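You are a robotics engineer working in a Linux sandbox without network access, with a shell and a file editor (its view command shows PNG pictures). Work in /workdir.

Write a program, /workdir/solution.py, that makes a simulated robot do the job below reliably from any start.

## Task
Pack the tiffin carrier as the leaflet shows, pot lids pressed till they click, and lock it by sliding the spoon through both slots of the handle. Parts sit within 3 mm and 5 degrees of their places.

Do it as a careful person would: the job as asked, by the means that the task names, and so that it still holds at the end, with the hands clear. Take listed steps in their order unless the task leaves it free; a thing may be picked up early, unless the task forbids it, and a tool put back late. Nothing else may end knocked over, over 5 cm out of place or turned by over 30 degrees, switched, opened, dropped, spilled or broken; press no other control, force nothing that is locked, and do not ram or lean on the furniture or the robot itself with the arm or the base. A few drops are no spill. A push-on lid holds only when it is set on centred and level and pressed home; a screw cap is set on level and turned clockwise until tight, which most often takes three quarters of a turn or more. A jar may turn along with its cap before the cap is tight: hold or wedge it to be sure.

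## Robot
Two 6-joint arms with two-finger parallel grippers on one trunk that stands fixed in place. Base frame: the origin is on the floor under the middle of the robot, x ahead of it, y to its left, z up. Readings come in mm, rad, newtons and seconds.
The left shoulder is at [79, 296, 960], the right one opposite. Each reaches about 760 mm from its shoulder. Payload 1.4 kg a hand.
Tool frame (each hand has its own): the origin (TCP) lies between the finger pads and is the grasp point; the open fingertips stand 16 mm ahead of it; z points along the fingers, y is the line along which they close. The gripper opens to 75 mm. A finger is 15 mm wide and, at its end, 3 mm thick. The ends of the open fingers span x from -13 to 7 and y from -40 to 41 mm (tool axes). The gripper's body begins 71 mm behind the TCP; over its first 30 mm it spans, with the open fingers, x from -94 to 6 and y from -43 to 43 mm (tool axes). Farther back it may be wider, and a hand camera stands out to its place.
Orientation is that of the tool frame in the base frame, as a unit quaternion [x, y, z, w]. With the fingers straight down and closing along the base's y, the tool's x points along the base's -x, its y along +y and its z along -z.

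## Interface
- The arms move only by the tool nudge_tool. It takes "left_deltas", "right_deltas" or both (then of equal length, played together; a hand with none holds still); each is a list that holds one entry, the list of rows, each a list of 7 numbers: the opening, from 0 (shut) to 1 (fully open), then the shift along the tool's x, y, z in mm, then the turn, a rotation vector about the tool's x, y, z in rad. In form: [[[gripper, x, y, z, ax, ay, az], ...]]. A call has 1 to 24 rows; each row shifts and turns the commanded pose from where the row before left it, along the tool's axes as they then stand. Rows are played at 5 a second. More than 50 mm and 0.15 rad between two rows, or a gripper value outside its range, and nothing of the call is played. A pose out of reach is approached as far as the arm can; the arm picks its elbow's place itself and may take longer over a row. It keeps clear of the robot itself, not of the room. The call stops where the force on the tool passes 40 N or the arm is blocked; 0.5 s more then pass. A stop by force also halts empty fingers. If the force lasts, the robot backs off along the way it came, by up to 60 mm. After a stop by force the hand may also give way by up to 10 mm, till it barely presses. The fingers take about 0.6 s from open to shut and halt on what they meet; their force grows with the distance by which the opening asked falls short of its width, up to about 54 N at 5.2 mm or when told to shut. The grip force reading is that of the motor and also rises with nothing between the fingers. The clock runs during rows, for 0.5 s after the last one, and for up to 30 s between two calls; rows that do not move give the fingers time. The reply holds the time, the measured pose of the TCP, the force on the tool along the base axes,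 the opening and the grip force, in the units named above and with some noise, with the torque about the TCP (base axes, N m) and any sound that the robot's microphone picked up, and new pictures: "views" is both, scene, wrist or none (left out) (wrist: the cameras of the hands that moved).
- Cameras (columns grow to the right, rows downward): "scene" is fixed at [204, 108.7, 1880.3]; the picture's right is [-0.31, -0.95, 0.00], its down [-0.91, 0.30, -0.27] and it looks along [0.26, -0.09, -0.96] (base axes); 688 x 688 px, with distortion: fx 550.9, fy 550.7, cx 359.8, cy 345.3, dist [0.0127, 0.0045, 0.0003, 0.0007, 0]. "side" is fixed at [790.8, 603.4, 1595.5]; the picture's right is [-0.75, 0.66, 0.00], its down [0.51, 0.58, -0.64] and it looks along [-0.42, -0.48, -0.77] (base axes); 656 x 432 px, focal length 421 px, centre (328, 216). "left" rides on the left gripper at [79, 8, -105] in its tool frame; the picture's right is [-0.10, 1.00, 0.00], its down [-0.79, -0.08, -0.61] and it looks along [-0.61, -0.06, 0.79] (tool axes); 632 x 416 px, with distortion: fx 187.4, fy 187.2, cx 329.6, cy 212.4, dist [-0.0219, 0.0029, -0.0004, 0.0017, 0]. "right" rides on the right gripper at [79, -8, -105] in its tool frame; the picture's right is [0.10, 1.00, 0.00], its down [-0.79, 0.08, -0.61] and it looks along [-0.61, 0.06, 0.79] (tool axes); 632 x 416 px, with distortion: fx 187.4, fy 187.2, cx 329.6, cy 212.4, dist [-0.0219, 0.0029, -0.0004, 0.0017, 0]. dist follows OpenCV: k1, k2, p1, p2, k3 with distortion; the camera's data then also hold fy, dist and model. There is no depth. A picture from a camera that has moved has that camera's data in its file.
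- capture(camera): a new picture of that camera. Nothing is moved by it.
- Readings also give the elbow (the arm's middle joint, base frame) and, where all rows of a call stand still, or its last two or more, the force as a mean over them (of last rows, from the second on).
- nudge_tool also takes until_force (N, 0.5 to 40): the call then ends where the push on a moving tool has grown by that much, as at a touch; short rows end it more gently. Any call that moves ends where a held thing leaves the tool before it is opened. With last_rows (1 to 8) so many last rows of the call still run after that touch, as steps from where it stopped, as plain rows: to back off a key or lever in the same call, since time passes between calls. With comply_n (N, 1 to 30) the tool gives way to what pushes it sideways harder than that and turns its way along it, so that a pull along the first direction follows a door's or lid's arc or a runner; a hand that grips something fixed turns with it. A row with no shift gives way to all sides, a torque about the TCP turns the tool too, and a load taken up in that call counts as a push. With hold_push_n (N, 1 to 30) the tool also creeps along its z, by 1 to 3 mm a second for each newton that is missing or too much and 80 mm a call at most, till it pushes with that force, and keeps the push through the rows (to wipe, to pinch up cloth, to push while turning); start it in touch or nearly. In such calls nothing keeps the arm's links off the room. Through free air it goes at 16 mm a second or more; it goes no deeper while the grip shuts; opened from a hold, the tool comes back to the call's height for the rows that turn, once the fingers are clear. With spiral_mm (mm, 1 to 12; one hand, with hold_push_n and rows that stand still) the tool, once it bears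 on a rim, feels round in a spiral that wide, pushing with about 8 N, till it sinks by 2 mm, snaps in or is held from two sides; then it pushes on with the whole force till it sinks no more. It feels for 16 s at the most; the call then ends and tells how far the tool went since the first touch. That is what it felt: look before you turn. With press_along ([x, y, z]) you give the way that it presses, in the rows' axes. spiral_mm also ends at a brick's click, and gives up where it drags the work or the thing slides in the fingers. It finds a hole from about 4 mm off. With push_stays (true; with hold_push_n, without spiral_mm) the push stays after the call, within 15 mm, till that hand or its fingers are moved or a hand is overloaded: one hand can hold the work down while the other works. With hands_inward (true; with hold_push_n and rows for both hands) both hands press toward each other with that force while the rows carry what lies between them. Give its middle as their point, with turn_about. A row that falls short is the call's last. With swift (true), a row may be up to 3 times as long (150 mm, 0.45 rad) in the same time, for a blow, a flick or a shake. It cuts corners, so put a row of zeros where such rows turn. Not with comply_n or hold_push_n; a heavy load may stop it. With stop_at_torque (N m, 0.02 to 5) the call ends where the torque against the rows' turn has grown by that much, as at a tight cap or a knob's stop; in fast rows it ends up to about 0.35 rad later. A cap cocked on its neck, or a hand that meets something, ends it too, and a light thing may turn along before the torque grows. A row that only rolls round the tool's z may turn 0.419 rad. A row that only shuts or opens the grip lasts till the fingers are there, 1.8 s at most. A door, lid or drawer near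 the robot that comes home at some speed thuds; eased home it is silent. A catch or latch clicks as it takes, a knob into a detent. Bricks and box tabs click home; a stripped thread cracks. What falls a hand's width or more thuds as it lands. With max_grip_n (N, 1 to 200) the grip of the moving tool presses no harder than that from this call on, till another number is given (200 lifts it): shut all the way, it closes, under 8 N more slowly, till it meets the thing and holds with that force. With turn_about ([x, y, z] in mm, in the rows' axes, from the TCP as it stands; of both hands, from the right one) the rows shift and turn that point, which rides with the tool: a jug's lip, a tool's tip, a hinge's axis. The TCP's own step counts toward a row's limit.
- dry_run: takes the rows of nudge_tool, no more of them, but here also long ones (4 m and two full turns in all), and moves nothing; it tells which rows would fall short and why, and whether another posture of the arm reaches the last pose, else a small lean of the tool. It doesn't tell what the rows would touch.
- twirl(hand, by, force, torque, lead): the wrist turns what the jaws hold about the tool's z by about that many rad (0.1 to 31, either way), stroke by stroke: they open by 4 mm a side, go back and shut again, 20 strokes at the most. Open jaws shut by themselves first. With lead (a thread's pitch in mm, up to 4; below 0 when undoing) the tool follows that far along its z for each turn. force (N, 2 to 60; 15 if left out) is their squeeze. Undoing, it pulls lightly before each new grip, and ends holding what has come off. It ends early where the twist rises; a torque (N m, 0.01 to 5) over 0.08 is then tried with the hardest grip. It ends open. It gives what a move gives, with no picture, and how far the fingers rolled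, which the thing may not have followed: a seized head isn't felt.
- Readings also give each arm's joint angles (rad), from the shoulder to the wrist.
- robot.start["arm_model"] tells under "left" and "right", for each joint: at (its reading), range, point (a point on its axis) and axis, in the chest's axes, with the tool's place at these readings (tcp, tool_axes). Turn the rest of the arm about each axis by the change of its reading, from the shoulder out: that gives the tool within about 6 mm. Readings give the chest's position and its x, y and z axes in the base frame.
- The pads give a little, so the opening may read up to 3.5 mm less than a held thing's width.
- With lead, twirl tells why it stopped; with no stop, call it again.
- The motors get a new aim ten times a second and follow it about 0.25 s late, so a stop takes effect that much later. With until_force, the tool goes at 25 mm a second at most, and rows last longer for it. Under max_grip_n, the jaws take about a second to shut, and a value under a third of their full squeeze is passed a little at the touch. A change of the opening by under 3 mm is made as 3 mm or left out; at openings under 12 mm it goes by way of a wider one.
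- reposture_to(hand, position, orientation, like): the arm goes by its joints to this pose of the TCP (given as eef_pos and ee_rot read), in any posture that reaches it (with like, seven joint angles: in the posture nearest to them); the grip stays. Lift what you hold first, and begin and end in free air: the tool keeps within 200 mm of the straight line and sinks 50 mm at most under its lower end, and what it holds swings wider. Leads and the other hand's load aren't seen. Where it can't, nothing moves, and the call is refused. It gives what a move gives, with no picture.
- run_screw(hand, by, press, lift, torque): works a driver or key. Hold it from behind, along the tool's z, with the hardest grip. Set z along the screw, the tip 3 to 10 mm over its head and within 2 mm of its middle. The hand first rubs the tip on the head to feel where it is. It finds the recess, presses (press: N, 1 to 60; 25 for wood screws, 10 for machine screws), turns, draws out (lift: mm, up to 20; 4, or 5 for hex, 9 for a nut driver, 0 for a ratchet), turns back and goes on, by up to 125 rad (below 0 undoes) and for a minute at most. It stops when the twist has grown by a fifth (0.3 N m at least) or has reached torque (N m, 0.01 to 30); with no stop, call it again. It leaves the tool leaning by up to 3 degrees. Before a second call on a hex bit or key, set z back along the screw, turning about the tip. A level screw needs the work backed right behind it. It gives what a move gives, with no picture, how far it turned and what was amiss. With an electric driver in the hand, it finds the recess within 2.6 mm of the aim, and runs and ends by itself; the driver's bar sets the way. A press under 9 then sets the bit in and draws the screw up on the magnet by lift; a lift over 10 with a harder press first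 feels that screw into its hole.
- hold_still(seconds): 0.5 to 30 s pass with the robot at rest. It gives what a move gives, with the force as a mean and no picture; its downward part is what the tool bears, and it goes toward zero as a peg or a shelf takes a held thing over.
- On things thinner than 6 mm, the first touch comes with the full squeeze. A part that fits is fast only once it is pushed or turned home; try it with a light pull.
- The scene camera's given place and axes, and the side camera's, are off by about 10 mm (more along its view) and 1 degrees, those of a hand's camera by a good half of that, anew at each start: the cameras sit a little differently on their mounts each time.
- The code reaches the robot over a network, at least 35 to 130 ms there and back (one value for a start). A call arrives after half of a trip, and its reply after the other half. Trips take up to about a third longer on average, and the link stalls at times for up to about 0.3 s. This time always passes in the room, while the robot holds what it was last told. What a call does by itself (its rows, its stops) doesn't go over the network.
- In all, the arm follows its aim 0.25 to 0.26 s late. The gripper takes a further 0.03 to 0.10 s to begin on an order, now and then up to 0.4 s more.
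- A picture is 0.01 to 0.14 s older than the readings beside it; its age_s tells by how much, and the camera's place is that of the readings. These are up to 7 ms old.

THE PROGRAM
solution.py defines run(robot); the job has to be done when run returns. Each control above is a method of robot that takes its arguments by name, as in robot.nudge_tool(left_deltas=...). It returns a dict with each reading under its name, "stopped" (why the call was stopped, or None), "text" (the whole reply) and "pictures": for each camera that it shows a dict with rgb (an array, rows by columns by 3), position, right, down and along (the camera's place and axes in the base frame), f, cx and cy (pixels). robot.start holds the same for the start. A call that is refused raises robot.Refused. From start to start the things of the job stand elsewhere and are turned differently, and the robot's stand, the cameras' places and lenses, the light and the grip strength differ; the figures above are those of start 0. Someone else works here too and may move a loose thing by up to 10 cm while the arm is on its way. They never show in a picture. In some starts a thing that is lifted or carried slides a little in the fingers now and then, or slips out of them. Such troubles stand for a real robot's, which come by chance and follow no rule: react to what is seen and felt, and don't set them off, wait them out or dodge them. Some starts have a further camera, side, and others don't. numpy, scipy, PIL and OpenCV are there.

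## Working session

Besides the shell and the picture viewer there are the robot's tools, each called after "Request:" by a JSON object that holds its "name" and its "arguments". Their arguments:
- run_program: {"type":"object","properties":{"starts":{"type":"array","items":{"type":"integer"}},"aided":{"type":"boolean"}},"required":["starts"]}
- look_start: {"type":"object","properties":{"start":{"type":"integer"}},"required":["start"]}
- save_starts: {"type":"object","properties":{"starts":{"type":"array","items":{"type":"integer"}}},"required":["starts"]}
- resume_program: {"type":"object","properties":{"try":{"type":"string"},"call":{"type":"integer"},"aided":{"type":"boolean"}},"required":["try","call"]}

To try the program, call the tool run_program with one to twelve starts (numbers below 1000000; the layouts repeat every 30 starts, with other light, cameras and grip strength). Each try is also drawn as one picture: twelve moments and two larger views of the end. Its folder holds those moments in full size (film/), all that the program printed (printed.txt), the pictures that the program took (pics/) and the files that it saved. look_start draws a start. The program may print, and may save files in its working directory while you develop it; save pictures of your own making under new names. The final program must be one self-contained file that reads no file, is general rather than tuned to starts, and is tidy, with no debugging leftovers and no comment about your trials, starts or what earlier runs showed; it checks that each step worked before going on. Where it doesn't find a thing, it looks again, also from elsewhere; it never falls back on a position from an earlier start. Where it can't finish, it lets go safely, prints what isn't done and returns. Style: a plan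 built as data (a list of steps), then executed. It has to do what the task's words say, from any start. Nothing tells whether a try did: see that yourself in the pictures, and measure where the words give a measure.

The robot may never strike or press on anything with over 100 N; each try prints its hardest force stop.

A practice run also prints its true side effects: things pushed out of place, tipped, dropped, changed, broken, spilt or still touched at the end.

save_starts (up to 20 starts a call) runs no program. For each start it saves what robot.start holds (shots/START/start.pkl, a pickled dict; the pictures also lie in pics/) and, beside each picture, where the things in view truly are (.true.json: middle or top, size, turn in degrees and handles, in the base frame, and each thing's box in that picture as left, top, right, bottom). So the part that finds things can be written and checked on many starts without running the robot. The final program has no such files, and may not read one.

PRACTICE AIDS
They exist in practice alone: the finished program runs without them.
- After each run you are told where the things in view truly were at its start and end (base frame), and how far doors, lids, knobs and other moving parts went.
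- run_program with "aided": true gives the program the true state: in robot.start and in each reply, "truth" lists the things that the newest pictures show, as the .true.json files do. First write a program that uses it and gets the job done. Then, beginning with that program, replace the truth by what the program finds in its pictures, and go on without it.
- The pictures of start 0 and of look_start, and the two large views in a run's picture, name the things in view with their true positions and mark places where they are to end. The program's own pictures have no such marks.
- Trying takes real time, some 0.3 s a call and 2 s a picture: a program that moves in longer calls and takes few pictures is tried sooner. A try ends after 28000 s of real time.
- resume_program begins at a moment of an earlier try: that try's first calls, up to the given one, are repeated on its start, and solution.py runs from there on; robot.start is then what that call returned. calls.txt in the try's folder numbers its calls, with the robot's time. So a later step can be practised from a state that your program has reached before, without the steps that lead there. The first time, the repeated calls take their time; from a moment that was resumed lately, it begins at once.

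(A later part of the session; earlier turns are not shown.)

```bash
cd /workdir && ls && wc -l src/*.py && python3 lg.py 042_start213 1 1 | cut -c1-220 | head -120
```

```text
a1.py
a2.py
build.sh
c1.txt
c2.txt
cal.json
cal.pkl
cal.py
cal2.py
cal3.py
calshapes.py
cams.pkl
cmp.py
core.py
core_new.py
crop.py
cs.py
dev.py
e.py
e1.py
e2.py
e3.py
e4.py
e40.py
e41.py
e5.py
e50.py
e51.py
e6.py
e7.py
ed.py
explib.py
extra.py
extra035.py
extra036.py
extra037.py
extra038.py
fd.py
fit0.py
fp.py
fs.py
fs2.py
fs3.py
g1.pkl
g1.py
geo.py
gr.py
hd.py
hooks.py
jb.py
judge.py
kin.py
lad.py
lad2.py
lad3.py
lad_looks.pkl
lad_prof.pkl
lagstat.py
lg.py
m1.py
m2.py
m3.py
mk.py
mont.py
off.py
ov.py
ov2.py
params.json
pics
reg.pkl
rel.py
rt.py
runs
rw.py
ry.py
sc.py
sc2.py
sc3.py
sc4.py
shots
sl.py
solution.py
sp.py
spn.py
src
src_old1
src_old10
src_old11
src_old12
src_old2
src_old3
src_old4
src_old5
src_old6
src_old7
src_old8
src_old9
start0
sv.py
sv2.py
t.py
t1.py
t10.py
t11.py
t12.py
t13.py
t14.py
t15.py
t16.py
t17.py
t18.py
t2.py
t3.py
t4.py
t5.py
t6.py
t7.py
t8.py
t9.py
thr.py
tilt.py
tl.py
tp.py
tr.py
ts.py
tsv.py
tt.py
tw.py
v
why.py
wt.py
x_dry.py
x_k.py
   284 src/s1_geometry.py
   229 src/s2_parts.py
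   130 src/s3_pictures.py
    88 src/s4_arms.py
   269 src/s5_belief.py
    75 src/s6_search.py
   311 src/s7_world.py
   122 src/s8_planning.py
   555 src/s9_job.py
  2063 total
STEP 1 red tin call 37
WAY red tin left cost 6.9 drop 0 from [459.9 381.  759.1] pick h40 p50 r-0 put h25 p50 r0 grip [-40.4  49.7  51.6]
c38 l10 [417.8 429.7 865.5] lag [1.3 0.9 -0.2] 0.2 F [-2 0 0] g19.9
c39 l1 [417.8 430.4 865.8] lag [1.3 0.3 -0.5] 0.1 F [-0 -0 -1] g22.6
LOOK 11 c40 l h[0 -3.9 -0.8] fg0.44  | red tin 1583 s0.44 d[-0.1 1.0 0.2 0.2 -0.1 -0.1]
c41 l1 [418.9 431.1 866.6] lag [0.8 0.9 -0.8] 0.3 F [-0 1 1] g22.6
LOOK 12 c42 l h[0 -0.2 -0.1] fg0.44  | red tin 1578 s0.44 d[0 1.1 0 0.1 0 0.1]
c43 l3 [418.8 431.3 838.9] lag [0.8 1.2 -0.7] 0.2 F [-0 -0 1] g22.6
c44 l3 [419.4 432.7 812.2] lag [0.1 0.5 -1.9] 0.3 F [-0 -1 1] g22.6
c45 l2 [419.6 432.5 812.3] lag [-0.1 0.7 -2.1] 0.2 F [-0 -0 1] g3.9
c46 l5 [416.5 431.1 862.3] lag [3.6 2.2 3.4] 1.5 F [1 0 -3] g3.9 T[470 398 836 y-86 t1]
LOOK 13 c47 l h[0.4 0.5 0.1] fg0.44  | red tin 1152 s0.31 d[2.2 2.2 0.8 0.1 0.3 0.6]
c48 l15 [442.3 95.3 986.3] lag [3.2 0.1 2.7] 1.6 F [-3 3 -3] g3.9 T[476 51 960 y-102 t1]
LOOK 14 c49 l h[0.6 -0.2 -0.6] fg0.54  | red tin 1154 s0.45 d[0.4 0.3 -0.1 -0.2 0 0.5] | frame 826 s0.23 d[-0.5 1.6 0 0.1 0 -0.2]
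LOOK 15 c49 l h[0.5 0.4 0.4] fg0.53  | red tin 1154 s0.45 d[0.4 0.3 -0.2 -0.2 0 0.5] | frame 825 s0.30 d[-2.7 3.5 -0.1 0 0.2 -1.4]
LOOK 16 c49 l h[0.6 0 -0.7] fg0.54  | red tin 1154 s0.45 d[0.4 0.3 -0.1 -0.2 0 0.5] | frame 826 s0.32 d[-3.2 2.0 -0.4 -0.1 0.6 -1.5]
LOOK 17 c49 l h[0 0 0] fg0.54  | red tin 1154 s0.45 d[0 0 0 0 0 0.1]
LOOK 18 c49 l h[0.5 0.2 -1.3] fg0.53  | red tin 1153 s0.45 d[0.3 0.2 -0.2 -0.2 0 0.4] | frame 834 s0.28 d[-2.7 1.8 -0.1 0.1 0.2 -0.4]
LOOK 19 c49 l h[0 0 0.1] fg0.54  | red tin 1154 s0.45 d[0 0 0 0 0 0.1]
c50 l1 [445.6 101.1 987.4] lag [2.9 -1.6 2.8] 1.4 F [1 -1 -1] g3.9 T[479 56 961 y-104 t1]
c51 l1 [444.9 99.1 986.8] lag [3.6 -1.3 3.7] 1.4 F [2 -0 -1] g3.9 T[478 55 961 y-104 t1]
c52 l3 [483.5 88.3 988.4] lag [3.4 -2.1 1.9] 1.1 F [-4 2 -2] g3.9 T[516 42 963 y-104 t0]
c53 l3 [521.5 74.4 986.6] lag [4.1 -0.9 2.4] 1.0 F [-4 3 -3] g3.9 T[554 28 961 y-104 t1]
c54 l1 [521.5 74.7 986.8] lag [4.5 -0.4 2.3] 1.0 F [-1 0 -2] g3.9 T[554 28 961 y-104 t1]
LOOK 20 c55 l h[0.4 -0.4 -0.1] fg0.57  | red tin 1147 s0.42 d[0.2 0.5 0 0.2 0 0.3]
c56 l2 [520.8 75.9 963.9] lag [4.8 -0.2 2.2] 1.5 F [1 -1 -0] g3.9 T[553 30 938 y-104 t1]
c57 l1 [520.8 76.1 962.9] lag [5.1 -0.1 3.2] 1.8 F [1 -0 -0] g3.9 T[553 30 937 y-104 t1]
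c58 l1 [521.0 76.9 962.3] lag [5.1 -0.7 4.4] 1.9 F [2 -2 -0] g3.9 T[554 31 937 y-104 t0]
c59 l1 [521.2 76.8 963.8] lag [5.0 -1.0 4.0] 2.0 F [-0 0 -2] g3.9 T[554 31 938 y-104 t0]
LOOK 21 c60 l h[0.4 -0.1 -0.1] fg0.51  | red tin 1121 s0.43 d[-0.1 0 0 0 0 0.1] | frame 1035 s0.33 d[0.4 -0.2 -0.2 0 -0.1 1.0]
c61 l4 [520.6 76.7 918.7] lag [5.1 -1.4 3.0] 2.0 F [-1 0 -1] g3.9 T[555 31 894 y-104 t0]
c62 l4 [518.9 74.7 872.8] lag [6.2 -0.4 2.0] 2.3 F [0 0 -0] g3.9 T[554 31 848 y-104 t0]
c63 l4 [519.0 75.5 824.9] lag [6.2 -1.0 3.0] 2.1 F [0 -0 0] g3.9 T[555 31 800 y-103 t0]
LOOK 22 c64 l h[-0.9 -0.6 1.4] fg0.31  | red tin 370 s0.51 d[1.1 0.6 0.1 0.2 -0.6 0.3] | frame 765 s0.26 d[-1.6 1.0 -0.6 0 -0.2 0.5]
LOOK 23 c64 l h[-0.9 -0.5 1.5] fg0.31  | red tin 370 s0.51 d[1.1 0.6 0.1 0.2 -0.6 0.3] | frame 831 s0.32 d[-3.0 -0.8 -0.2 0 0 7.6]
c65 l2 [511.8 70.1 815.5] lag [2.6 -0.2 1.1] 1.4 F [-3 3 -1] g3.9 T[555 31 791 y-95 t0]
c66 l1 [511.5 70.4 815.7] lag [0.8 0.1 -0.5] 0.9 F [1 1 0] g3.9 T[554 31 791 y-95 t0]
c67 l1 [511.0 71.1 815.3] lag [-0.7 -0.3 -1.6] 0.5 F [-0 2 2] g3.9 T[554 32 791 y-95 t0]
c68 l1 [510.3 70.3 815.1] lag [-1.7 0.4 -2.5] 0.9 F [-0 2 2] g3.9 T[554 32 791 y-95 t0]
c69 l1 [511.2 70.3 816.4] lag [5.1 -0.9 1.4] 1.7 F [-3 3 -1] g3.9 T[554 32 792 y-95 t0]
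c70 l1 [511.9 70.2 816.6] lag [5.3 -0.8 2.5] 2.2 F [-2 1 -1] g3.9 T[555 32 792 y-95 t1]
c71 l1 [515.1 69.2 818.6] lag [1.9 0.3 0.7] 0.4 F [1 -1 -2] g16.8
c72 l3 [519.3 69.3 850.4] lag [1.3 -0.3 1.1] 0.5 F [0 0 -1] g16.8
LOOK 24 c73 l h[-0.1 0.1 0.9] fg0.60  | red tin 856 s0.29 d[-0.9 -1.1 -1.3 -0.3 0.6 0.2] | frame 819 s0.33 d[1.1 2.0 0 0.1 0 1.0]
LOOK 25 c73 l h[-0.1 0.1 0.9] fg0.60  | red tin 853 s0.29 d[-0.9 -1.1 -1.3 -0.3 0.6 0.2] | frame 818 s0.33 d[1.1 2.0 -0.1 0.1 0 0.9]
MISFIT red tin [4.6 0.6 1.1] [4.3 -0.4 2.1 0.1 -0.6 1.1]
!! red tin: the red tin seems 4.6 mm and 1.1 degrees off its place
WAY red tin left cost 8.8 drop 0 from [548.3  18.1 763.4] pick h24 p50 r-0 put h23 p49 r0 grip [-31.2  55.9  51.6]
c74 l3 [524.7 76.7 870] lag [0.6 -0.2 1.5] 0.3 F [-1 -1 -0] g16.8
c75 l1 [524.7 76.8 870.4] lag [0.6 -0.3 1.1] 0.3 F [0 0 -1] g23.0
LOOK 26 c76 l h[0.4 -0.5 -0.1] fg0.61  | red tin 1164 s0.38 d[0.3 1.1 -0.2 -0.1 0.1 1.4]
c77 l2 [523.6 76.0 844.5] lag [1.0 0.6 -0.5] 0.4 F [-0 -0 1] g23.0
c78 l3 [521.7 77.5 813.8] lag [1.3 0.2 0.8] 0.3 F [-3 3 -0] g23.0
c79 l2 [521.6 77.3 814.0] lag [1.4 0.4 0.6] 0.6 F [0 -0 1] g3.5
c80 l1 [520.2 77.8 822.3] lag [2.9 -0.2 4.1] 0.6 F [0 1 -3] g3.5 T[555 34 798 y-94 t1]
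c81 l4 [519.8 77.4 869.3] lag [3.7 0.2 3.4] 0.9 F [0 -0 -3] g3.5 T[555 34 845 y-94 t1]
c82 l4 [521.1 78.0 915.6] lag [4.2 -0.2 4.4] 1.5 F [-0 -0 -2] g3.5 T[555 34 891 y-94 t1]
c83 l4 [522.2 76.7 963.7] lag [4.7 0.8 4.4] 1.6 F [-4 3 -3] g3.5 T[557 33 940 y-94 t0]
c84 l2 [523.9 78.3 986.8] lag [3.7 0.1 3.5] 1.4 F [4 -3 -0] g3.5 T[558 33 962 y-94 t0]
c85 l3 [484.2 83.5 986.1] lag [3.6 -0.5 4.3] 1.6 F [3 -2 -0] g3.5 T[519 41 961 y-94 t0]
c86 l3 [444.6 88.0 987.8] lag [2.8 -1.0 3.0] 1.7 F [2 -2 -1] g3.5 T[479 46 963 y-94 t0]
LOOK 27 c87 l h[0.2 0.8 0.3] fg0.58  | red tin 1128 s0.51 d[1.1 1.5 -0.3 0.1 0 0.3]
c88 l1 [440.3 87.6 985.1] lag [3.9 -1.5 3.5] 1.6 F [-1 2 -3] g3.5 T[473 44 961 y-96 t1]
LOOK 28 c89 l h[-0.4 -0.2 -0.2] fg0.60  | red tin 1126 s0.55 d[0.2 0.4 0 0 0 0.1] | frame 827 s0.28 d[3.2 2.4 0 0 0 0.2]
LOOK 29 c89 l h[-0.4 -0.1 -0.2] fg0.60  | red tin 1126 s0.55 d[0.2 0.4 0 0 0 0.1] | frame 827 s0.33 d[4.7 1.8 -0.1 0 0.1 2.4]
c90 l1 [443.4 84.1 986.2] lag [3.6 -2.1 2.7] 1.2 F [-3 2 -4] g3.5 T[477 40 962 y-94 t0]
c91 l3 [482.1 79.1 985.7] lag [4.9 -0.5 2.5] 1.3 F [-2 2 -1] g3.5 T[516 34 962 y-94 t0]
c92 l3 [524.5 76.7 985.5] lag [3.5 -0.6 1.7] 1.1 F [-3 2 -3] g3.5 T[558 31 962 y-94 t1]
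c93 l1 [522.8 77.3 982.2] lag [4.4 -0.9 4.3] 1.6 F [-0 0 -2] g3.5 T[556 32 957 y-95 t1]
c94 l1 [523.4 76.1 984.7] lag [4.2 0.1 3.5] 1.6 F [-0 1 -2] g3.5 T[557 31 960 y-95 t1]
c95 l1 [523.8 77.5 984.5] lag [3.7 -0.7 3.7] 1.5 F [4 -4 0] g3.5 T[557 33 959 y-94 t1]
LOOK 30 c96 l h[0.9 0.1 0.1] fg0.57  | red tin 1126 s0.51 d[-0.1 0.2 -0.1 0.1 0 -0.1] | frame 971 s0.38 d[0.7 -0.1 0 -0.2 -0.2 1.2]
c97 l2 [520.6 76.9 964.8] lag [5.1 -0.9 1.2] 1.5 F [2 -1 0] g3.5 T[557 35 941 y-93 t0]
c98 l1 [521.8 76.9 962.6] lag [4.6 -1.0 1.5] 1.5 F [2 -2 -1] g3.5 T[558 34 939 y-93 t0]
LOOK 31 c99 l h[-0.7 0.4 0.1] fg0.55  | red tin 1115 s0.52 d[0 0.1 0 0 0 -0.1]
c100 l4 [521.9 77.0 917.5] lag [4.2 -1.3 0.8] 1.4 F [0 0 -1] g3.5 T[558 34 894 y-93 t0]
c101 l4 [520.4 77.1 869.2] lag [4.8 -2.1 2.2] 1.4 F [0 -1 -1] g3.5 T[557 34 846 y-93 t0]
c102 l4 [520.1 74.6 823.2] lag [4.9 -1.1 2.5] 1.6 F [-1 -0 0] g3.5 T[557 33 799 y-92 t1]
LOOK 32 c103 l h[-0.5 0 0.8] fg0.31  | red tin 372 s0.50 d[0.3 0 0.1 0.1 -0.3 0] | frame 704 s0.24 d[4.3 -1.9 0.2 0 0.1 -0.3]
LOOK 33 c103 l h[-0.6 0 0.7] fg0.31  | red tin 372 s0.50 d[0.3 0 0.1 0.1 -0.3 0] | frame 808 s0.27 d[-3.6 -0.2 -0.1 -0.1 0.1 4.2]
c104 l2 [515.8 72.4 814.0] lag [1.4 -0.4 0.3] 0.9 F [-1 1 1] g3.5 T[557 32 792 y-88 t1]
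c105 l1 [515.9 72.6 813.9] lag [-0.8 0.1 -1.1] 0.8 F [1 -1 3] g3.5 T[557 32 791 y-88 t0]
c106 l1 [515.4 72.1 813.6] lag [-2.6 0.9 -2.3] 1.1 F [-1 1 2] g3.5 T[557 32 791 y-88 t0]
c107 l1 [516.3 71.4 814.5] lag [3.8 -0.5 1.4] 1.4 F [-3 2 1] g3.5 T[557 31 791 y-88 t0]
creep -> [-3.7 1.8 -2.8] [-0.1 0.9 0.4] SHORT
c108 l2 [521.5 75.7 821.3] lag [4.2 -1.9 4.3] 1.5 F [0 -2 -2] g3.5 T[557 32 796 y-92 t1]
LOOK 34 c109 l h[1.1 -0.7 -0.2] fg0.19  | red tin 398 s0.49 d[0 -0.3 0.2 -0.1 -0.1 -0.1] | frame 735 s0.30 d[0.8 1.1 0 0 0.1 0.1]
LOOK 35 c109 l h[1.1 -0.7 -0.2] fg0.19  | red tin 398 s0.49 d[0 -0.3 0.2 -0.1 -0.1 -0.1] | frame 734 s0.31 d[0.7 1.1 -0.1 -0.1 0.2 -0.2]
c110 l2 [515.5 74.8 825.1] lag [2.5 -0.3 2.6] 1.1 F [1 -0 -3] g3.5 T[556 35 802 y-88 t1]
c111 l1 [514.7 74.8 825.3] lag [1.9 0.4 1.3] 1.1 F [2 -1 -2] g3.5 T[556 36 802 y-88 t1]
c112 l1 [513.8 75.3 822.9] lag [2.0 0.7 2.5] 0.9 F [-2 3 -0] g3.5 T[555 36 800 y-88 t1]
c113 l1 [513.9 76.6 814.0] lag [1.6 -0.1 0.2] 0.7 F [-0 -0 1] g3.5 T[555 36 792 y-88 t1]
c114 l1 [514.5 76.6 813.1] lag [0.6 -0.5 -0.5] 0.3 F [-4 4 2] g3.5 T[556 37 791 y-88 t0]
c115 l1 [514.4 76.3 813.3] lag [-0.1 -0.7 -1.6] 0.7 F [-2 1 2] g3.5 T[556 36 791 y-88 t0]
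c116 l1 [514.9 76.3 813.4] lag [-1.2 -0.9 -2.8] 0.9 F [-2 1 1] g3.5 T[556 36 791 y-88 t0]
c117 l1 [515.8 76.1 814.0] lag [3.8 -1.0 1.8] 1.3 F [-3 2 -1] g3.5 T[557 36 791 y-88 t0]
c118 l1 [517.8 75.3 815.5] lag [1.8 -0.2 0.4] 0.7 F [0 -2 -1] g16.4
c119 l3 [520.8 74.8 847.3] lag [1.6 -0.3 0.8] 0.3 F [2 -2 -1] g16.4
LOOK 36 c120 l h[0.2 -0.5 -0.4] fg0.59  | red tin 752 s0.31 d[0.2 -2.4 0.5 -0.1 0.3 -0.1] | frame 836 s0.25 d[-0.1 2.3 0 0.1 0 -0.4]
LOOK 37 c120 l h[0.1 -0.4 -0.3] fg0.59  | frame 847 s0.30 d[1.8 1.8 0 0.1 -0.1 -1.0]
MISFIT red tin [4.0 0.5 0.3] [3.5 -0.2 2.8 0.3 -0.4 0.3]
!! red tin: the red tin seems 4.0 mm and 0.5 degrees off its place
WAY red tin left cost 6.1 drop 0 from [549.9  22.8 763.4] pick h-49 p40 r-0 put h-49 p40 r-1 grip [-50.  -40.   52.8]
c121 l5 [494.7 24.3 847.6] lag [0.4 -0.9 1.0] 0.5 F [-1 1 1] g16.4
c122 l5 [495.3 13.0 853.0] lag [2.0 -0.3 1.6] 0.4 F [-1 2 -1] g16.4
c123 l5 [497.8 1.9 859.1] lag [1.8 0.6 1.6] 0.4 F [-1 0 -0] g16.4
c124 l5 [499.5 -8.2 867.5] lag [1.7 0.8 -0.6] 0.3 F [-2 0 0] g16.4
c125 l5 [500.4 -18.8 871.7] lag [2.2 1.2 -0.5] 0.3 F [-4 2 0] g16.4
c126 l1 [500.6 -18.8 872.0] lag [2.0 1.2 -0.8] 0.2 F [-2 1 -1] g23.4
LOOK 38 c127 l h[-0.5 0.6 -0.2] fg0.48  | red tin 1491 s0.34 d[0.6 -0.1 -0.6 -0.3 -0.2 0.9]
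LOOK 39 c127 l h[-0.4 0.6 -0.1] fg0.48  | red tin 1520 s0.34 d[-1.5 1.3 -0.6 -0.4 -0.3 0.4]
c128 l2 [502.3 -17.2 844.3] lag [1.4 -0.6 -0.6] 0.5 F [-0 -0 1] g23.4
c129 l3 [500.9 -19.2 815.9] lag [2.8 0.1 -0.9] 0.4 F [1 0 1] g23.4
c130 l1 [502.4 -20.1 814.8] lag [2.2 1.2 0.1] 0.6 F [-3 3 1] g23.4
c131 l1 [502.3 -18.3 814.1] lag [2.1 0.1 1.5] 0.3 F [2 -1 -1] g23.4
c132 l2 [501.7 -18.8 814.7] lag [2.7 0.6 0.8] 0.6 F [0 0 0] g3.1
c133 l1 [499.3 -18.8 823.8] lag [4.6 0.3 3.9] 0.6 F [1 -1 -2] g3.1 T[556 36 801 y-90 t2]
c134 l4 [499.7 -17.3 870.1] lag [4.7 -0.9 3.7] 0.8 F [0 -0 -3] g3.1 T[556 37 848 y-90 t2]
c135 l4 [500.8 -17.6 917.2] lag [5.4 -1.4 4.0] 1.3 F [-0 -0 -3] g3.1 T[557 36 895 y-90 t2]
c136 l4 [502.9 -18.8 963.0] lag [5.2 -0.6 5.6] 1.5 F [-1 0 -2] g3.1 T[559 36 941 y-89 t2]
```

```bash
cd /workdir && cat src/s9_job.py
```

```text
# ---------------------------------------------------------------- how each part is handled

@dataclass
class Handling:
    """The tool's poses on a part to choose from, and the part's width between the pads.

    The fingers close in through the openings of `shut`, to the last one as far as `force` lets them, and the part may
    then lie `unsure` mm off. They are `spare` wider than the part as they come and `release` wider as they leave.
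    Where they don't fit in beside it, they let it go from one of the `drops`, each a height and its cost, and in one
    of the `tilts`, from which it rights itself. `slants` are angles of the pads at letting go, with their costs, and
    `costs` are the grips' own. Let go, it may shift and tip by about `wobble` mm and degrees. It sits right if it leans
    by less than `lean` degrees.
    """
    grips: np.ndarray
    width: float
    shut: tuple = (0,)
    force: float = 200.0
    unsure: float = 0.6
    spare: float = 12.0
    release: float = 4.0
    drops: tuple = ((0, 0),)
    tilts: tuple = (shift(),)
    slants: tuple = ((0, 0),)
    costs: tuple = (0,)
    lift: float = 55.0
    wobble: float = 1.5
    lean: float = 5.0


def grips(places, holds, rolls=(0,)):
    return np.array([place @ turn(X, roll) @ hold for place, hold, roll in product(places, holds, rolls)])


def both_ways(places):
    return [place @ way for place in places for way in HALF_TURNS]


ACROSS = turn(Z, 90)
TIN_RIMS = both_ways([way @ shift(0, 64, TIN_HEIGHT) for way in headings(10) if abs(way[1, 1]) < 0.9])
TIN = Handling(grips(TIN_RIMS, [pinch(20, pitch) for pitch in range(10, 61, 10)]), 3, spare=20, release=12, lean=2.6)
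LADDOO = Handling(grips([shift(z=17.3)], [nip(2 + pitch / 18, 14.6, pitch) for pitch in range(-10, 56, 5)], range(-10, 11, 5)),
                  37, shut=(34,), force=3, unsure=1.6, release=3,
                  drops=((14, 0), (17, 0.5), (20, 2), (23, 5), (27, 13)), slants=((2, 0), (6, 4), (9, 13)))
ROLL_SPOTS, ROLL_HOLDS = np.arange(-18, 19, 6), [nip(2.5, 13, pitch) for pitch in range(0, 51, 5)]
ROLL_TILTS = tuple(shift(0.013 * angle * abs(angle), 0, 10.3) @ turn(Y, angle) @ shift(z=-10.3) for angle in range(-20, 21, 5))
BOWL = [shift(0, -88.2, 2.5) @ ACROSS]
SPOON_GRIPS = [grips(BOWL, [nip(x, z, pitch) for pitch in range(10, 51, 5)], (-10, 0, 10)) for x, z in ((-2, 6), (2, 12.5))]
HANDLING = {
    "frame": Handling(grips(both_ways([shift(0, 69, STRAP_TOP - 11)]), [nip(-2, 3, pitch) for pitch in range(10, 61, 10)]),
                      2.8, spare=22, release=16, lift=12),
    "red tin": TIN, "green tin": TIN, "yellow tin": TIN, "orange laddoo": LADDOO, "white laddoo": LADDOO,
    "pot": Handling(grips([shift(z=35)], [pinch(10, pitch) for pitch in range(0, 56, 5)]),
                    40, shut=(37,), force=15, release=3, drops=((0, 0), (4, 2))),
    "pot lid": Handling(grips([shift(z=11)], [pinch(7, pitch) for pitch in range(0, 56, 5)]), 45.5, release=3),
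    "divider": Handling(grips(both_ways([turn(Z, 45) @ shift(x, 0, 36) for x in range(24, 36, 2)]),
                              [pinch(16, pitch) for pitch in (20, 30, 40, 45, 50)]), 2.6, spare=20, release=10),
    "roll": Handling(grips([shift(0, y, 10.3) @ ACROSS for y in ROLL_SPOTS], ROLL_HOLDS), 21, shut=(25.6, 19.55), force=1.5,
                     spare=11, drops=((0, 0), (4, 0.5), (6, 1), (8, 1.5), (12, 2), (16, 3), (21, 5), (26, 9)),
                     tilts=ROLL_TILTS, slants=((2, 0), (4, 12), (20, 18)), costs=np.repeat(ROLL_SPOTS ** 2 / 160, len(ROLL_HOLDS))),
    "carrier lid": Handling(grips([shift(z=24)], [pinch(8, pitch) for pitch in range(10, 51, 5)]),
                            28.4, force=40, spare=16, release=10, lean=2.6),
    "handle": Handling(grips([shift(z=70.3) @ ACROSS], [nip(-2, 6, pitch) for pitch in range(0, 51, 10)], range(-75, 76, 15)),
                       17, release=22, wobble=2.8, lean=3),
    "spoon": Handling(np.concatenate(SPOON_GRIPS), 34, release=10,
                      slants=((0, 0), (10, 21)), costs=np.repeat((0, 5), len(SPOON_GRIPS[0]))),
}


# ---------------------------------------------------------------- the plan

@dataclass(eq=False)
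class Step:
    """An action of the job on a part. Its place is given in the frame of its base, or in the world if it has none.

    The part comes by way of the `entry` offsets from that place, with a look at each. One that `clicks` is pressed home.
    """
    action: str
    name: str
    base: str = None
    place: np.ndarray = None
    entry: tuple = ()
    clicks: bool = False


def from_above(*heights):
    return tuple((0, 0, height) for height in heights + (0,))


def between_the_straps(height, *lower):
    return ((-80, 0, height),) + from_above(height, *lower)


PLAN = [
    Step("draw_near", "frame", entry=from_above(12)),
    Step("pack", "red tin", "frame", shift(z=FRAME_FLOOR), between_the_straps(172, 150, 12)),
    Step("clear_away", "handle", entry=from_above(55, 12)),
    *[Step("pack", "pot", "red tin", pose(seat[:3, 3]), from_above(65, 22, 8)) for seat in SEATS[::-1]],
    *[Step("pack", "pot lid", "red tin", pose(seat[:3, 3] + 28 * Z), from_above(38, 22, 11), clicks=True) for seat in SEATS[::-1]],
    Step("lay_flat", "carrier lid", entry=from_above(55, 12)),
    Step("pack", "green tin", "frame", shift(z=FRAME_FLOOR + TIN_PITCH), between_the_straps(122, 100, 12)),
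    Step("pack", "divider", "green tin", shift(z=TIN_FLOOR), from_above(65, 40, 12)),
    *[Step("pack", "orange laddoo", "green tin", shift(0, y, TIN_FLOOR), from_above(65, 35)) for y in (35, -35)],
    *[Step("pack", "white laddoo", "green tin", shift(x, 0, TIN_FLOOR), from_above(65, 35)) for x in (35, -35)],
    Step("pack", "yellow tin", "frame", shift(z=FRAME_FLOOR + 2 * TIN_PITCH), between_the_straps(72, 50, 12)),
    *[Step("pack", "roll", "yellow tin", shift(x, 0, TIN_FLOOR), from_above(65, 28)) for x in (34, 0, -34)],
    Step("pack", "carrier lid", "yellow tin", shift(z=TIN_PITCH), between_the_straps(14)),
    Step("pack", "handle", "frame", shift(z=169.5), from_above(60, 45, 28)),
    Step("pack", "spoon", "frame", shift(0, -16.3, 181.6), tuple((0, -y, 0) for y in (200, 184, 174, 160, 100, 50, 36, 20, 0))),
]


# ---------------------------------------------------------------- the job

@dataclass
class Way:
    """Which arm takes which part from where with what grip. The turns are those that leave the part as it is."""
    cost: float
    arm: Arm
    part: Body
    origin: np.ndarray
    grip: np.ndarray
    put_turn: np.ndarray
    drop: float


class Job:
    """Carries out the steps of the plan."""

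    ATTEMPTS = 5
    HOVER = 55.0
    GIVE = 8.0
    LEFT_BEHIND = 7.0
    LOW_DROP = 8.0
    EASY = 10.0
    WORTH_A_MOVE = 6.0

    def __init__(self, robot):
        self.world = World(robot)
        self.frame = self.world["frame"]
        self.lost, self.packed, self.homes, self.first_places = list(self.world.bodies), [], {}, {}
        self.way, self.trail, self.faults = None, [], []
        self.random = np.random.default_rng(0)

    # -------- choosing

    def goal(self, step):
        """Where a step's part belongs. A base that is alike from both sides is taken as it faces the robot."""
        if step.base is None:
            return step.place
        base = self.world[step.base]
        return min(base.pose @ base.shape.turns, key=lambda frame: abs(yaw_of(frame))) @ step.place

    def candidates(self, step):
        """The parts that a step may use; one that lies amiss in the carrier comes first."""
        parts = [body for body in self.world.bodies if body.name == step.name and body not in self.packed]
        return [part for part in parts if part.parent is not None] or parts

    def choose(self, step, whim=0.0, reserve=0.0):
        """The easiest way to do a step that keeps a reserve to the arm's limits.

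        With some whim, a way that is nearly as easy may be taken.
        """
        world, handling, parts, ways = self.world, HANDLING[step.name], self.candidates(step), []
        turns, goal = parts[0].shape.turns, self.goal(step)
        offsets = np.array(step.entry, float) @ goal[:3, :3].T
        offsets = np.concatenate([between(pose(b), pose(a), 35, 1)[:, :3, 3] for a, b in zip(offsets, offsets[1:])])
        for arm in world.arms:
            picks = []
            for part in parts:
                tools = part.pose @ turns[:, None] @ handling.grips
                paths = [tools, drawn_back(tools, 25), drawn_back(tools, self.HOVER), moved(tools, handling.lift * Z)]
                picks.append(strain(arm, np.stack(paths, 2), handling.width + handling.spare, world.solids(), 4))
            if not np.isfinite(picks).any():
                continue
            for drop, drop_cost in handling.drops if step.base else [(0, 0)]:
                put_turns = np.array([way @ tilt for way in turns for tilt in handling.tilts if drop <= self.LOW_DROP or tilt_of(tilt) < 1])
                tools = goal @ put_turns[:, None] @ handling.grips
                low = moved(tools, (drop - 4 * step.clicks) * Z)
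                paths = [low, drawn_back(low, 30)] + [moved(tools, np.maximum(offset, (-np.inf, -np.inf, drop))) for offset in offsets]
                puts = strain(arm, np.stack(paths, 2), handling.width + handling.release, world.solids(parts[0]), 2, reserve)
                puts += np.interp(np.degrees(np.arcsin(np.abs(tools[..., 2, 1]))), *zip(*handling.slants)) + drop_cost
                puts += handling.costs + whim * self.random.random(puts.shape[1])
                for part, pick in zip(parts, picks):
                    k = np.argmin(pick.min(0) + puts.min(0))
                    ways.append(Way(pick[:, k].min() + puts[:, k].min(), arm, part, part.pose @ turns[pick[:, k].argmin()],
                                    handling.grips[k], put_turns[puts[:, k].argmin()], drop))
        way = min(ways, key=lambda way: way.cost, default=None)
        if way is None or not np.isfinite(way.cost):
            raise Setback(f"the {step.name} is out of reach")
        return way

    def rehearse(self, step, place, limit=np.inf):
        """By how much the later steps would be harder than easy if a step left its part at a place. Gives up at a limit."""
        world, packed = self.world, list(self.packed)
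        before = [(body, body.parent, body.local) for body in world.bodies]
        spare_place, world[step.name].local, total = self.spare_place(), place, 0.0
        for later in PLAN[PLAN.index(step) + 1:]:
            if later.action == "clear_away":
                world[later.name].local = spare_place
            elif later.action == "pack" and total < limit:
                try:
                    way = self.choose(later, reserve=2)
                    part, cost = way.part, way.cost
                except Setback:
                    part, cost = self.candidates(later)[0], 100.0
                total += max(0.0, cost - self.EASY)
                part.parent = world[later.base]
                part.local = inverse(part.parent.pose) @ self.goal(later)
                self.packed.append(part)
        for body, parent, local in before:
            body.parent, body.local = parent, local
        self.packed = packed
        return total

    def layover(self, way, step):
        """A step that passes a part which is hard to drop in to the other hand, by a spot that a pot has left free."""
        if way.cost < self.EASY + self.WORTH_A_MOVE or not way.drop or way.part.parent is not None:
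            return None
        part, before, best, least = way.part, way.part.local, None, way.cost - self.WORTH_A_MOVE
        for place in [pose(self.homes[body][:3, 3]) for body in self.packed if body.name.startswith("pot")]:
            layover = Step("pack", step.name, None, place, from_above(55, 12))
            if self.is_vacant(place, part):
                with suppress(Setback):
                    cost = max(0.0, self.choose(layover).cost - self.EASY)
                    part.local = place
                    cost += self.choose(step).cost
                    best, least = (layover, cost) if cost < least else (best, least)
                part.local = before
        return best

    def spare_place(self):
        """The place on the table that the first tin leaves free."""
        tin = self.world["red tin"]
        return pose(self.homes.get(tin, tin.pose)[:3, 3])

    # -------- moving and looking

    def travel(self, arm, goal):
        """Moves by a clear way: briskly where there is room, else in corrected steps after a look at the load."""
        corners, held = [], arm.load and arm.load.local
        for corner, clear in route(arm, goal, self.world.solids(arm.load)):
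            if clear > (18 if arm.load else 12):
                corners.append(corner)
                continue
            if corners:
                arm.go(corners)
                corners = []
                self.watch(arm, *[arm.load] * bool(arm.load))
                if arm.load and max(apart(held, arm.load.local)) > 10:
                    raise Setback(f"the {arm.load.name} has slid in the fingers")
            if not arm.creep(corner, 3, leg=40 + 8 * max(clear, 0)):
                raise Setback(f"something is in the way of the {arm.side} hand")
        if corners:
            arm.go(corners)

    def park(self, arm):
        if apart(arm.pose, arm.parking())[0] > 60:
            self.travel(arm, arm.parking())

    def watch(self, arm, *bodies):
        """Looks closely at things, any of which may have shifted a little.

        Where one fits badly, it tries whether that thing or the hand lies farther off. Other things that have plainly
        left their places are noted as lost. Returns the picture.
        """
        world, belief, picture = self.world, self.world.belief, self.world.take_picture(arm)
        before, outcomes = belief.snapshot(), []

        def suppose(suspects, factor, sway=0):
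            belief.restore(before)
            belief.loosen(arm.hand, sway * np.diag(arm.PLAY))
            for body in {*bodies, *suspects}:
                body.may_have_moved(factor if body in suspects else 1)
            world.sight(picture, arm)
            if factor + sway > 3:
                for body in suspects:
                    body.may_have_moved(2)
                world.sight(picture, arm)
            outcomes.append((sum(body.seen * body.support for body in world.bodies) - 4 * factor - 2 * sway, belief.snapshot()))
            belief.restore(max(outcomes, key=lambda outcome: outcome[0])[1])

        def missing():
            return [body for body in world.bodies if body.is_missing() and body not in (*bodies, *self.lost)]

        def gone(least):
            return [body for body in bodies if body.parent is None and world.fit(body) < least
                    or body is arm.load and body.seen > 120 and body.support < least - 0.06]

        suppose([], 1)
        suspects = [body for body in bodies if world.fit(body) < 0.3] + missing()
        if suspects:
            suppose(suspects, 3)
        suspects = gone(0.24)
        if suspects:
            suppose(suspects, 8)
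            suppose(suspects, 1, sway=10)
        suspects = gone(0.24 if outcomes[0][0] < max(outcome[0] for outcome in outcomes) else 0.2)
        if suspects:
            belief.restore(before)
            raise Setback(f"the {suspects[0].name} is not where it was", suspects)
        self.lost += missing()
        picture.pose = arm.camera.pose
        return picture

    def around(self, step):
        """The things that a step's part goes into."""
        return [body for body in self.world.bodies if step.base and self.world[step.base].rides_on(body)]

    # -------- taking and putting

    def take(self, way, step):
        arm, part, handling = way.arm, way.part, HANDLING[step.name]
        leans = tilt_of(way.origin) > 3
        part.settle(part.parent, way.origin, doubt(2, 2, 2, 2) if leans or part.parent else doubt(2, 0.3, 0.3, 2))
        self.travel(arm, drawn_back(part.pose @ way.grip, self.HOVER))
        arm.open_to(handling.width + handling.spare)
        self.watch(arm, part)
        if self.lost:
            raise Setback(f"the {self.lost[0].name} has been moved")
        self.trail = [drawn_back(part.pose @ way.grip, self.HOVER)]
        if apart(arm.pose, self.trail[0])[0] > 4:
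            arm.creep(self.trail[0], 2.5)
            self.watch(arm, part)
        if not arm.creep(part.pose @ way.grip, 1.2, leg=30, give=self.GIVE):
            raise Setback(f"the fingers came down on the {part.name}", [part])
        if not any(arm.grip(handling.shut, handling.force) and arm.holds(handling.width) for _ in range(4)):
            raise Setback(f"the fingers missed the {part.name}", [part])
        if part.parent is None:
            self.homes[part], exits = part.pose, [handling.lift * Z]
        else:
            exits = np.array(step.entry[-2::-1]) @ self.goal(step)[:3, :3].T
        off_centre = (inverse(arm.pose) @ part.pose @ way.grip)[1, 3]
        part.settle(arm.hand, moved(part.pose, -off_centre * arm.pose[:3, 1]), doubt(handling.unsure, handling.unsure, 1, 1))
        arm.load, arm.sounds, arm.passed, self.trail = part, [], [], []
        for target in [moved(arm.pose, offset) for offset in exits]:
            arm.creep(target, 6, leg=60)
        picture = self.watch(arm, part)
        if handling is TIN and self.world.find_heading(part, [picture], margin=80):
            self.watch(arm, part)

    def holding_at(self, way, step, offset):
        """The tool's pose when it holds the part at an offset from its place.

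        A push-on lid is aimed a little short, since the soft wrist yields forward when it bears on the rim.
        """
        if apart(way.part.local, inverse(way.grip))[1] > (5 if step.clicks else 12):
            raise Setback(f"the {step.name} has turned in the fingers")
        offset = np.maximum(offset, (-np.inf, -np.inf, way.drop))
        tool = self.goal(step) @ pose(offset) @ way.put_turn @ inverse(way.part.local)
        return moved(tool, 1.3 * step.clicks * tool[:3, 2] * [-1, -1, 0])

    def advance(self, way, step, start, end):
        """Brings the held part from one offset to the next.

        Where it catches, and stops the hand or pushes its base along, it tries again a little aside.
        """
        arm, is_last = way.arm, not any(end)
        forward = self.goal(step)[:3, :3] @ unit(np.subtract(end, start))
        across = (X, Y) if start[1] == end[1] else (X, Z)
        self.trail.append(arm.pose)
        for aside in [0 * X] + [size * axis for axis in across[::-1] for size in (1.5, -1.5)]:
            if aside.any():
                arm.creep(self.trail[-1], 3)
                self.watch(arm, way.part, *self.around(step))
                arm.creep(self.holding_at(way, step, start + aside), 1.0)
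            if not arm.creep(self.holding_at(way, step, end + aside), 1.5 if is_last and not way.drop else 1.0, give=self.GIVE):
                continue
            if not is_last:
                self.watch(arm, way.part, *self.around(step))
                if arm.miss(self.holding_at(way, step, end))[:3] @ forward < self.LEFT_BEHIND:
                    return
            elif not step.clicks or arm.press_down():
                return
        raise Setback(f"the {step.name} does not go in")

    def release(self, way, base):
        arm, part, handling = way.arm, way.part, HANDLING[way.part.name]
        if base is None or way.drop:
            floor = shift(z=TABLE_HEIGHT) if base is None else base.pose @ shift(z=TIN_FLOOR)
            above = inverse(floor) @ part.pose
            part.settle(base, floor @ shift(*above[:2, 3]) @ turn(Z, yaw_of(above)), doubt(2, 0.3, 0.3, 2))
        else:
            part.settle(base, part.pose, doubt(handling.wobble, 1.5, handling.wobble, 1.5))
        arm.load, self.trail = None, []
        arm.open_to(max(handling.width, arm.gap + 1) + handling.release)
        arm.creep(drawn_back(arm.pose, 30), 6)

    def put(self, way, step):
        arm, part = way.arm, way.part
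        self.travel(arm, self.holding_at(way, step, step.entry[0]))
        part.may_have_moved(2)
        self.watch(arm, part, *self.around(step))
        if arm.error(self.holding_at(way, step, step.entry[0])) > 2.5:
            arm.creep(self.holding_at(way, step, step.entry[0]), 2)
        for start, end in zip(step.entry, step.entry[1:]):
            bias = arm.bias.copy()
            self.advance(way, step, start, end)
        if not way.drop:
            arm.ease_off(bias)
        self.release(way, step.base and self.world[step.base])
        self.watch(arm, part, *self.around(step))

    def move(self, way, step):
        """Takes a part to its place and leaves it there."""
        self.way = way
        for arm in self.world.arms:
            if arm is not way.arm:
                self.park(arm)
        self.take(way, step)
        self.put(way, step)

    def misfit(self, part, step):
        """How many mm a part is off its place, and by how many degrees it leans and is turned."""
        misses = [to_vector(inverse(self.goal(step) @ way) @ part.pose) * part.shape.shown for way in part.shape.turns]
        miss = min(misses, key=lambda miss: np.linalg.norm(miss[3:]))
        return np.linalg.norm(miss[:3] * [1, 1, 0.7]), np.degrees(np.hypot(*miss[3:5])), np.degrees(abs(miss[5]))

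    # -------- the actions

    def is_vacant(self, place, body):
        """Whether a tin could stand at a place if the body were away."""
        disc = carry(place, np.r_[ring(70, 8, 36), ring(35, 8)])
        return all(solid.distance(disc).min() > 12 for solid in self.world.solids(body))

    def move_if_easier(self, step, places, whim):
        """Moves a part to the best of some places if the later steps are then clearly easier."""
        part = self.world[step.name]
        best, least = None, self.rehearse(step, part.pose) - self.WORTH_A_MOVE
        for place in places:
            if least > (0 if best is None else 3) and self.is_vacant(place, part):
                total = self.rehearse(step, place, least)
                best, least = (place, total) if total < least else (best, least)
        if best is not None:
            step = replace(step, place=best)
            self.move(self.choose(step, whim), step)

    def draw_near(self, step, whim):
        """Brings the empty frame better within reach, by less than 5 cm from where it was found."""
        home = min(self.first_places[self.frame] @ HALF_TURNS, key=lambda frame: abs(yaw_of(frame)))
        shifts = [np.maximum(38 * turn(Z, angle)[:3, 0], (-35, -38, 0)) for angle in (180, 200, 160, 215, 145, 232, 250, 110)]
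        self.move_if_easier(step, [moved(home, offset) @ turn(Z, -16) for offset in shifts], whim)

    def clear_away(self, step, whim):
        """Takes the handle from in front of the frame if it would hinder the hands there."""
        self.move_if_easier(step, [self.spare_place()], whim)

    def lay_flat(self, step, whim):
        """A lid that leans on a tin is laid down beside it, so that it doesn't fall when the tin is lifted."""
        lid = self.world[step.name]
        if tilt_of(lid.pose) > 5:
            downhill, below = unit(lid.pose[:3, 2] * [1, 1, 0]), pose((*lid.pose[:2, 3], TABLE_HEIGHT))
            places = [moved(below, far * turn(Z, angle)[:3, :3] @ downhill) for far in (35, 50) for angle in (0, 30, -30, 60, -60)]
            step = replace(step, place=next((place for place in places if self.is_vacant(place, lid)), self.spare_place()))
            self.move(self.choose(step, whim), step)

    def pack(self, step, whim):
        """Puts a part in its place and checks it there. A fault is only noted where the fingers can't take it again."""
        way = self.choose(step, whim)
        layover = self.layover(way, step)
        if layover:
            self.move(self.choose(layover, whim), layover)
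            way = self.choose(step, whim)
        self.move(way, step)
        distance, lean, twist = self.misfit(way.part, step)
        if (distance > 4 or lean > HANDLING[step.name].lean or twist > 5) and not step.clicks:
            fault = f"the {step.name} seems {distance:.1f} mm and {max(lean, twist):.1f} degrees off its place"
            if not way.drop:
                raise Setback(fault)
            self.faults.append(fault)
        self.packed.append(way.part)

    # -------- after a setback

    def free_hand(self):
        """Takes the working hand back out the way it came, and puts back what it still holds."""
        way, trail, self.way, self.trail = self.way, self.trail, None, []
        if way is None:
            return
        arm, part, handling = way.arm, way.part, HANDLING[way.part.name]
        if arm.load and not arm.holds(handling.width):
            part.settle(None, shift(), np.zeros(6))
            arm.load = None
            self.lost.append(part)
        if not arm.load and arm.opening < handling.width:
            arm.open_to(handling.width + handling.release)
        for target in trail[::-1]:
            arm.creep(target, 3)
        if arm.load:
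            self.way = way
            self.put_back(way)
            self.way = None

    def put_back(self, way):
        """Sets the held part down at its home: level if the arm can, else with the hand as it took it."""
        arm, part, lift = way.arm, way.part, HANDLING[way.part.name].lift * Z
        tools = self.homes[part] @ part.shape.turns @ np.array([inverse(part.local), way.grip])[:, None]
        costs = strain(arm, np.stack([tools, moved(tools, lift)], 2), arm.gap + 8, self.world.solids(part), 4) + [[0], [3]]
        tool = tools.reshape(-1, 4, 4)[costs.argmin()]
        self.travel(arm, moved(tool, lift))
        arm.creep(tool, 2, leg=15, give=self.GIVE)
        self.release(replace(way, drop=0), None)
        self.lost.append(part)

    def find_lost(self):
        """Looks for the lost things. A spoon that has left its stand is sought anew, lower down."""
        world, spoon = self.world, self.world["spoon"]
        for arm in world.arms:
            self.park(arm)
        world.survey([body for body in world.bodies if body in self.lost and body.parent is None])
        self.first_places = self.first_places or {body: body.pose for body in world.bodies}
        if spoon in self.lost and spoon.shape is SPOON_ON_STAND and apart(spoon.pose, self.first_places[spoon])[0] > 12:
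            spoon.own_shape = SPOON_ON_TABLE
            world.survey([spoon])
        self.lost = []

    def do(self, step):
        """Does one step, and begins it anew after a setback."""
        for attempt in range(self.ATTEMPTS):
            try:
                self.free_hand()
                if self.lost:
                    self.find_lost()
                getattr(self, step.action)(step, whim=2.0 * attempt)
                self.way = None
                return True
            except Setback as setback:
                print(f"{step.name}: {setback}")
                self.lost += setback.lost
        return False

    def set_down(self):
        """Lowers what a hand could not put back till it rests on something, and lets go of it."""
        for arm in self.world.arms:
            if arm.load:
                arm.creep(moved(arm.pose, (TABLE_HEIGHT - arm.load.pose[2, 3]) * Z), 2, leg=15, give=self.GIVE)
                arm.load = None
                arm.open_to(arm.gap + 12)
                arm.creep(drawn_back(arm.pose, 30), 6)

    def finish(self):
        """Lets go of whatever is held and takes the hands away."""
        for action in self.free_hand, self.set_down, *[partial(self.park, arm) for arm in self.world.arms]:
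            try:
                action()
            except Setback as setback:
                print(setback)


def run(robot):
    job, steps = Job(robot), list(PLAN)
    while steps and job.do(steps[0]):
        steps.pop(0)
    job.finish()
    left = [step.name for step in steps if step.action == "pack"]
    print("Not done: " + ", ".join(left) if left else "The carrier is packed and locked.", *job.faults, sep="\n")
```

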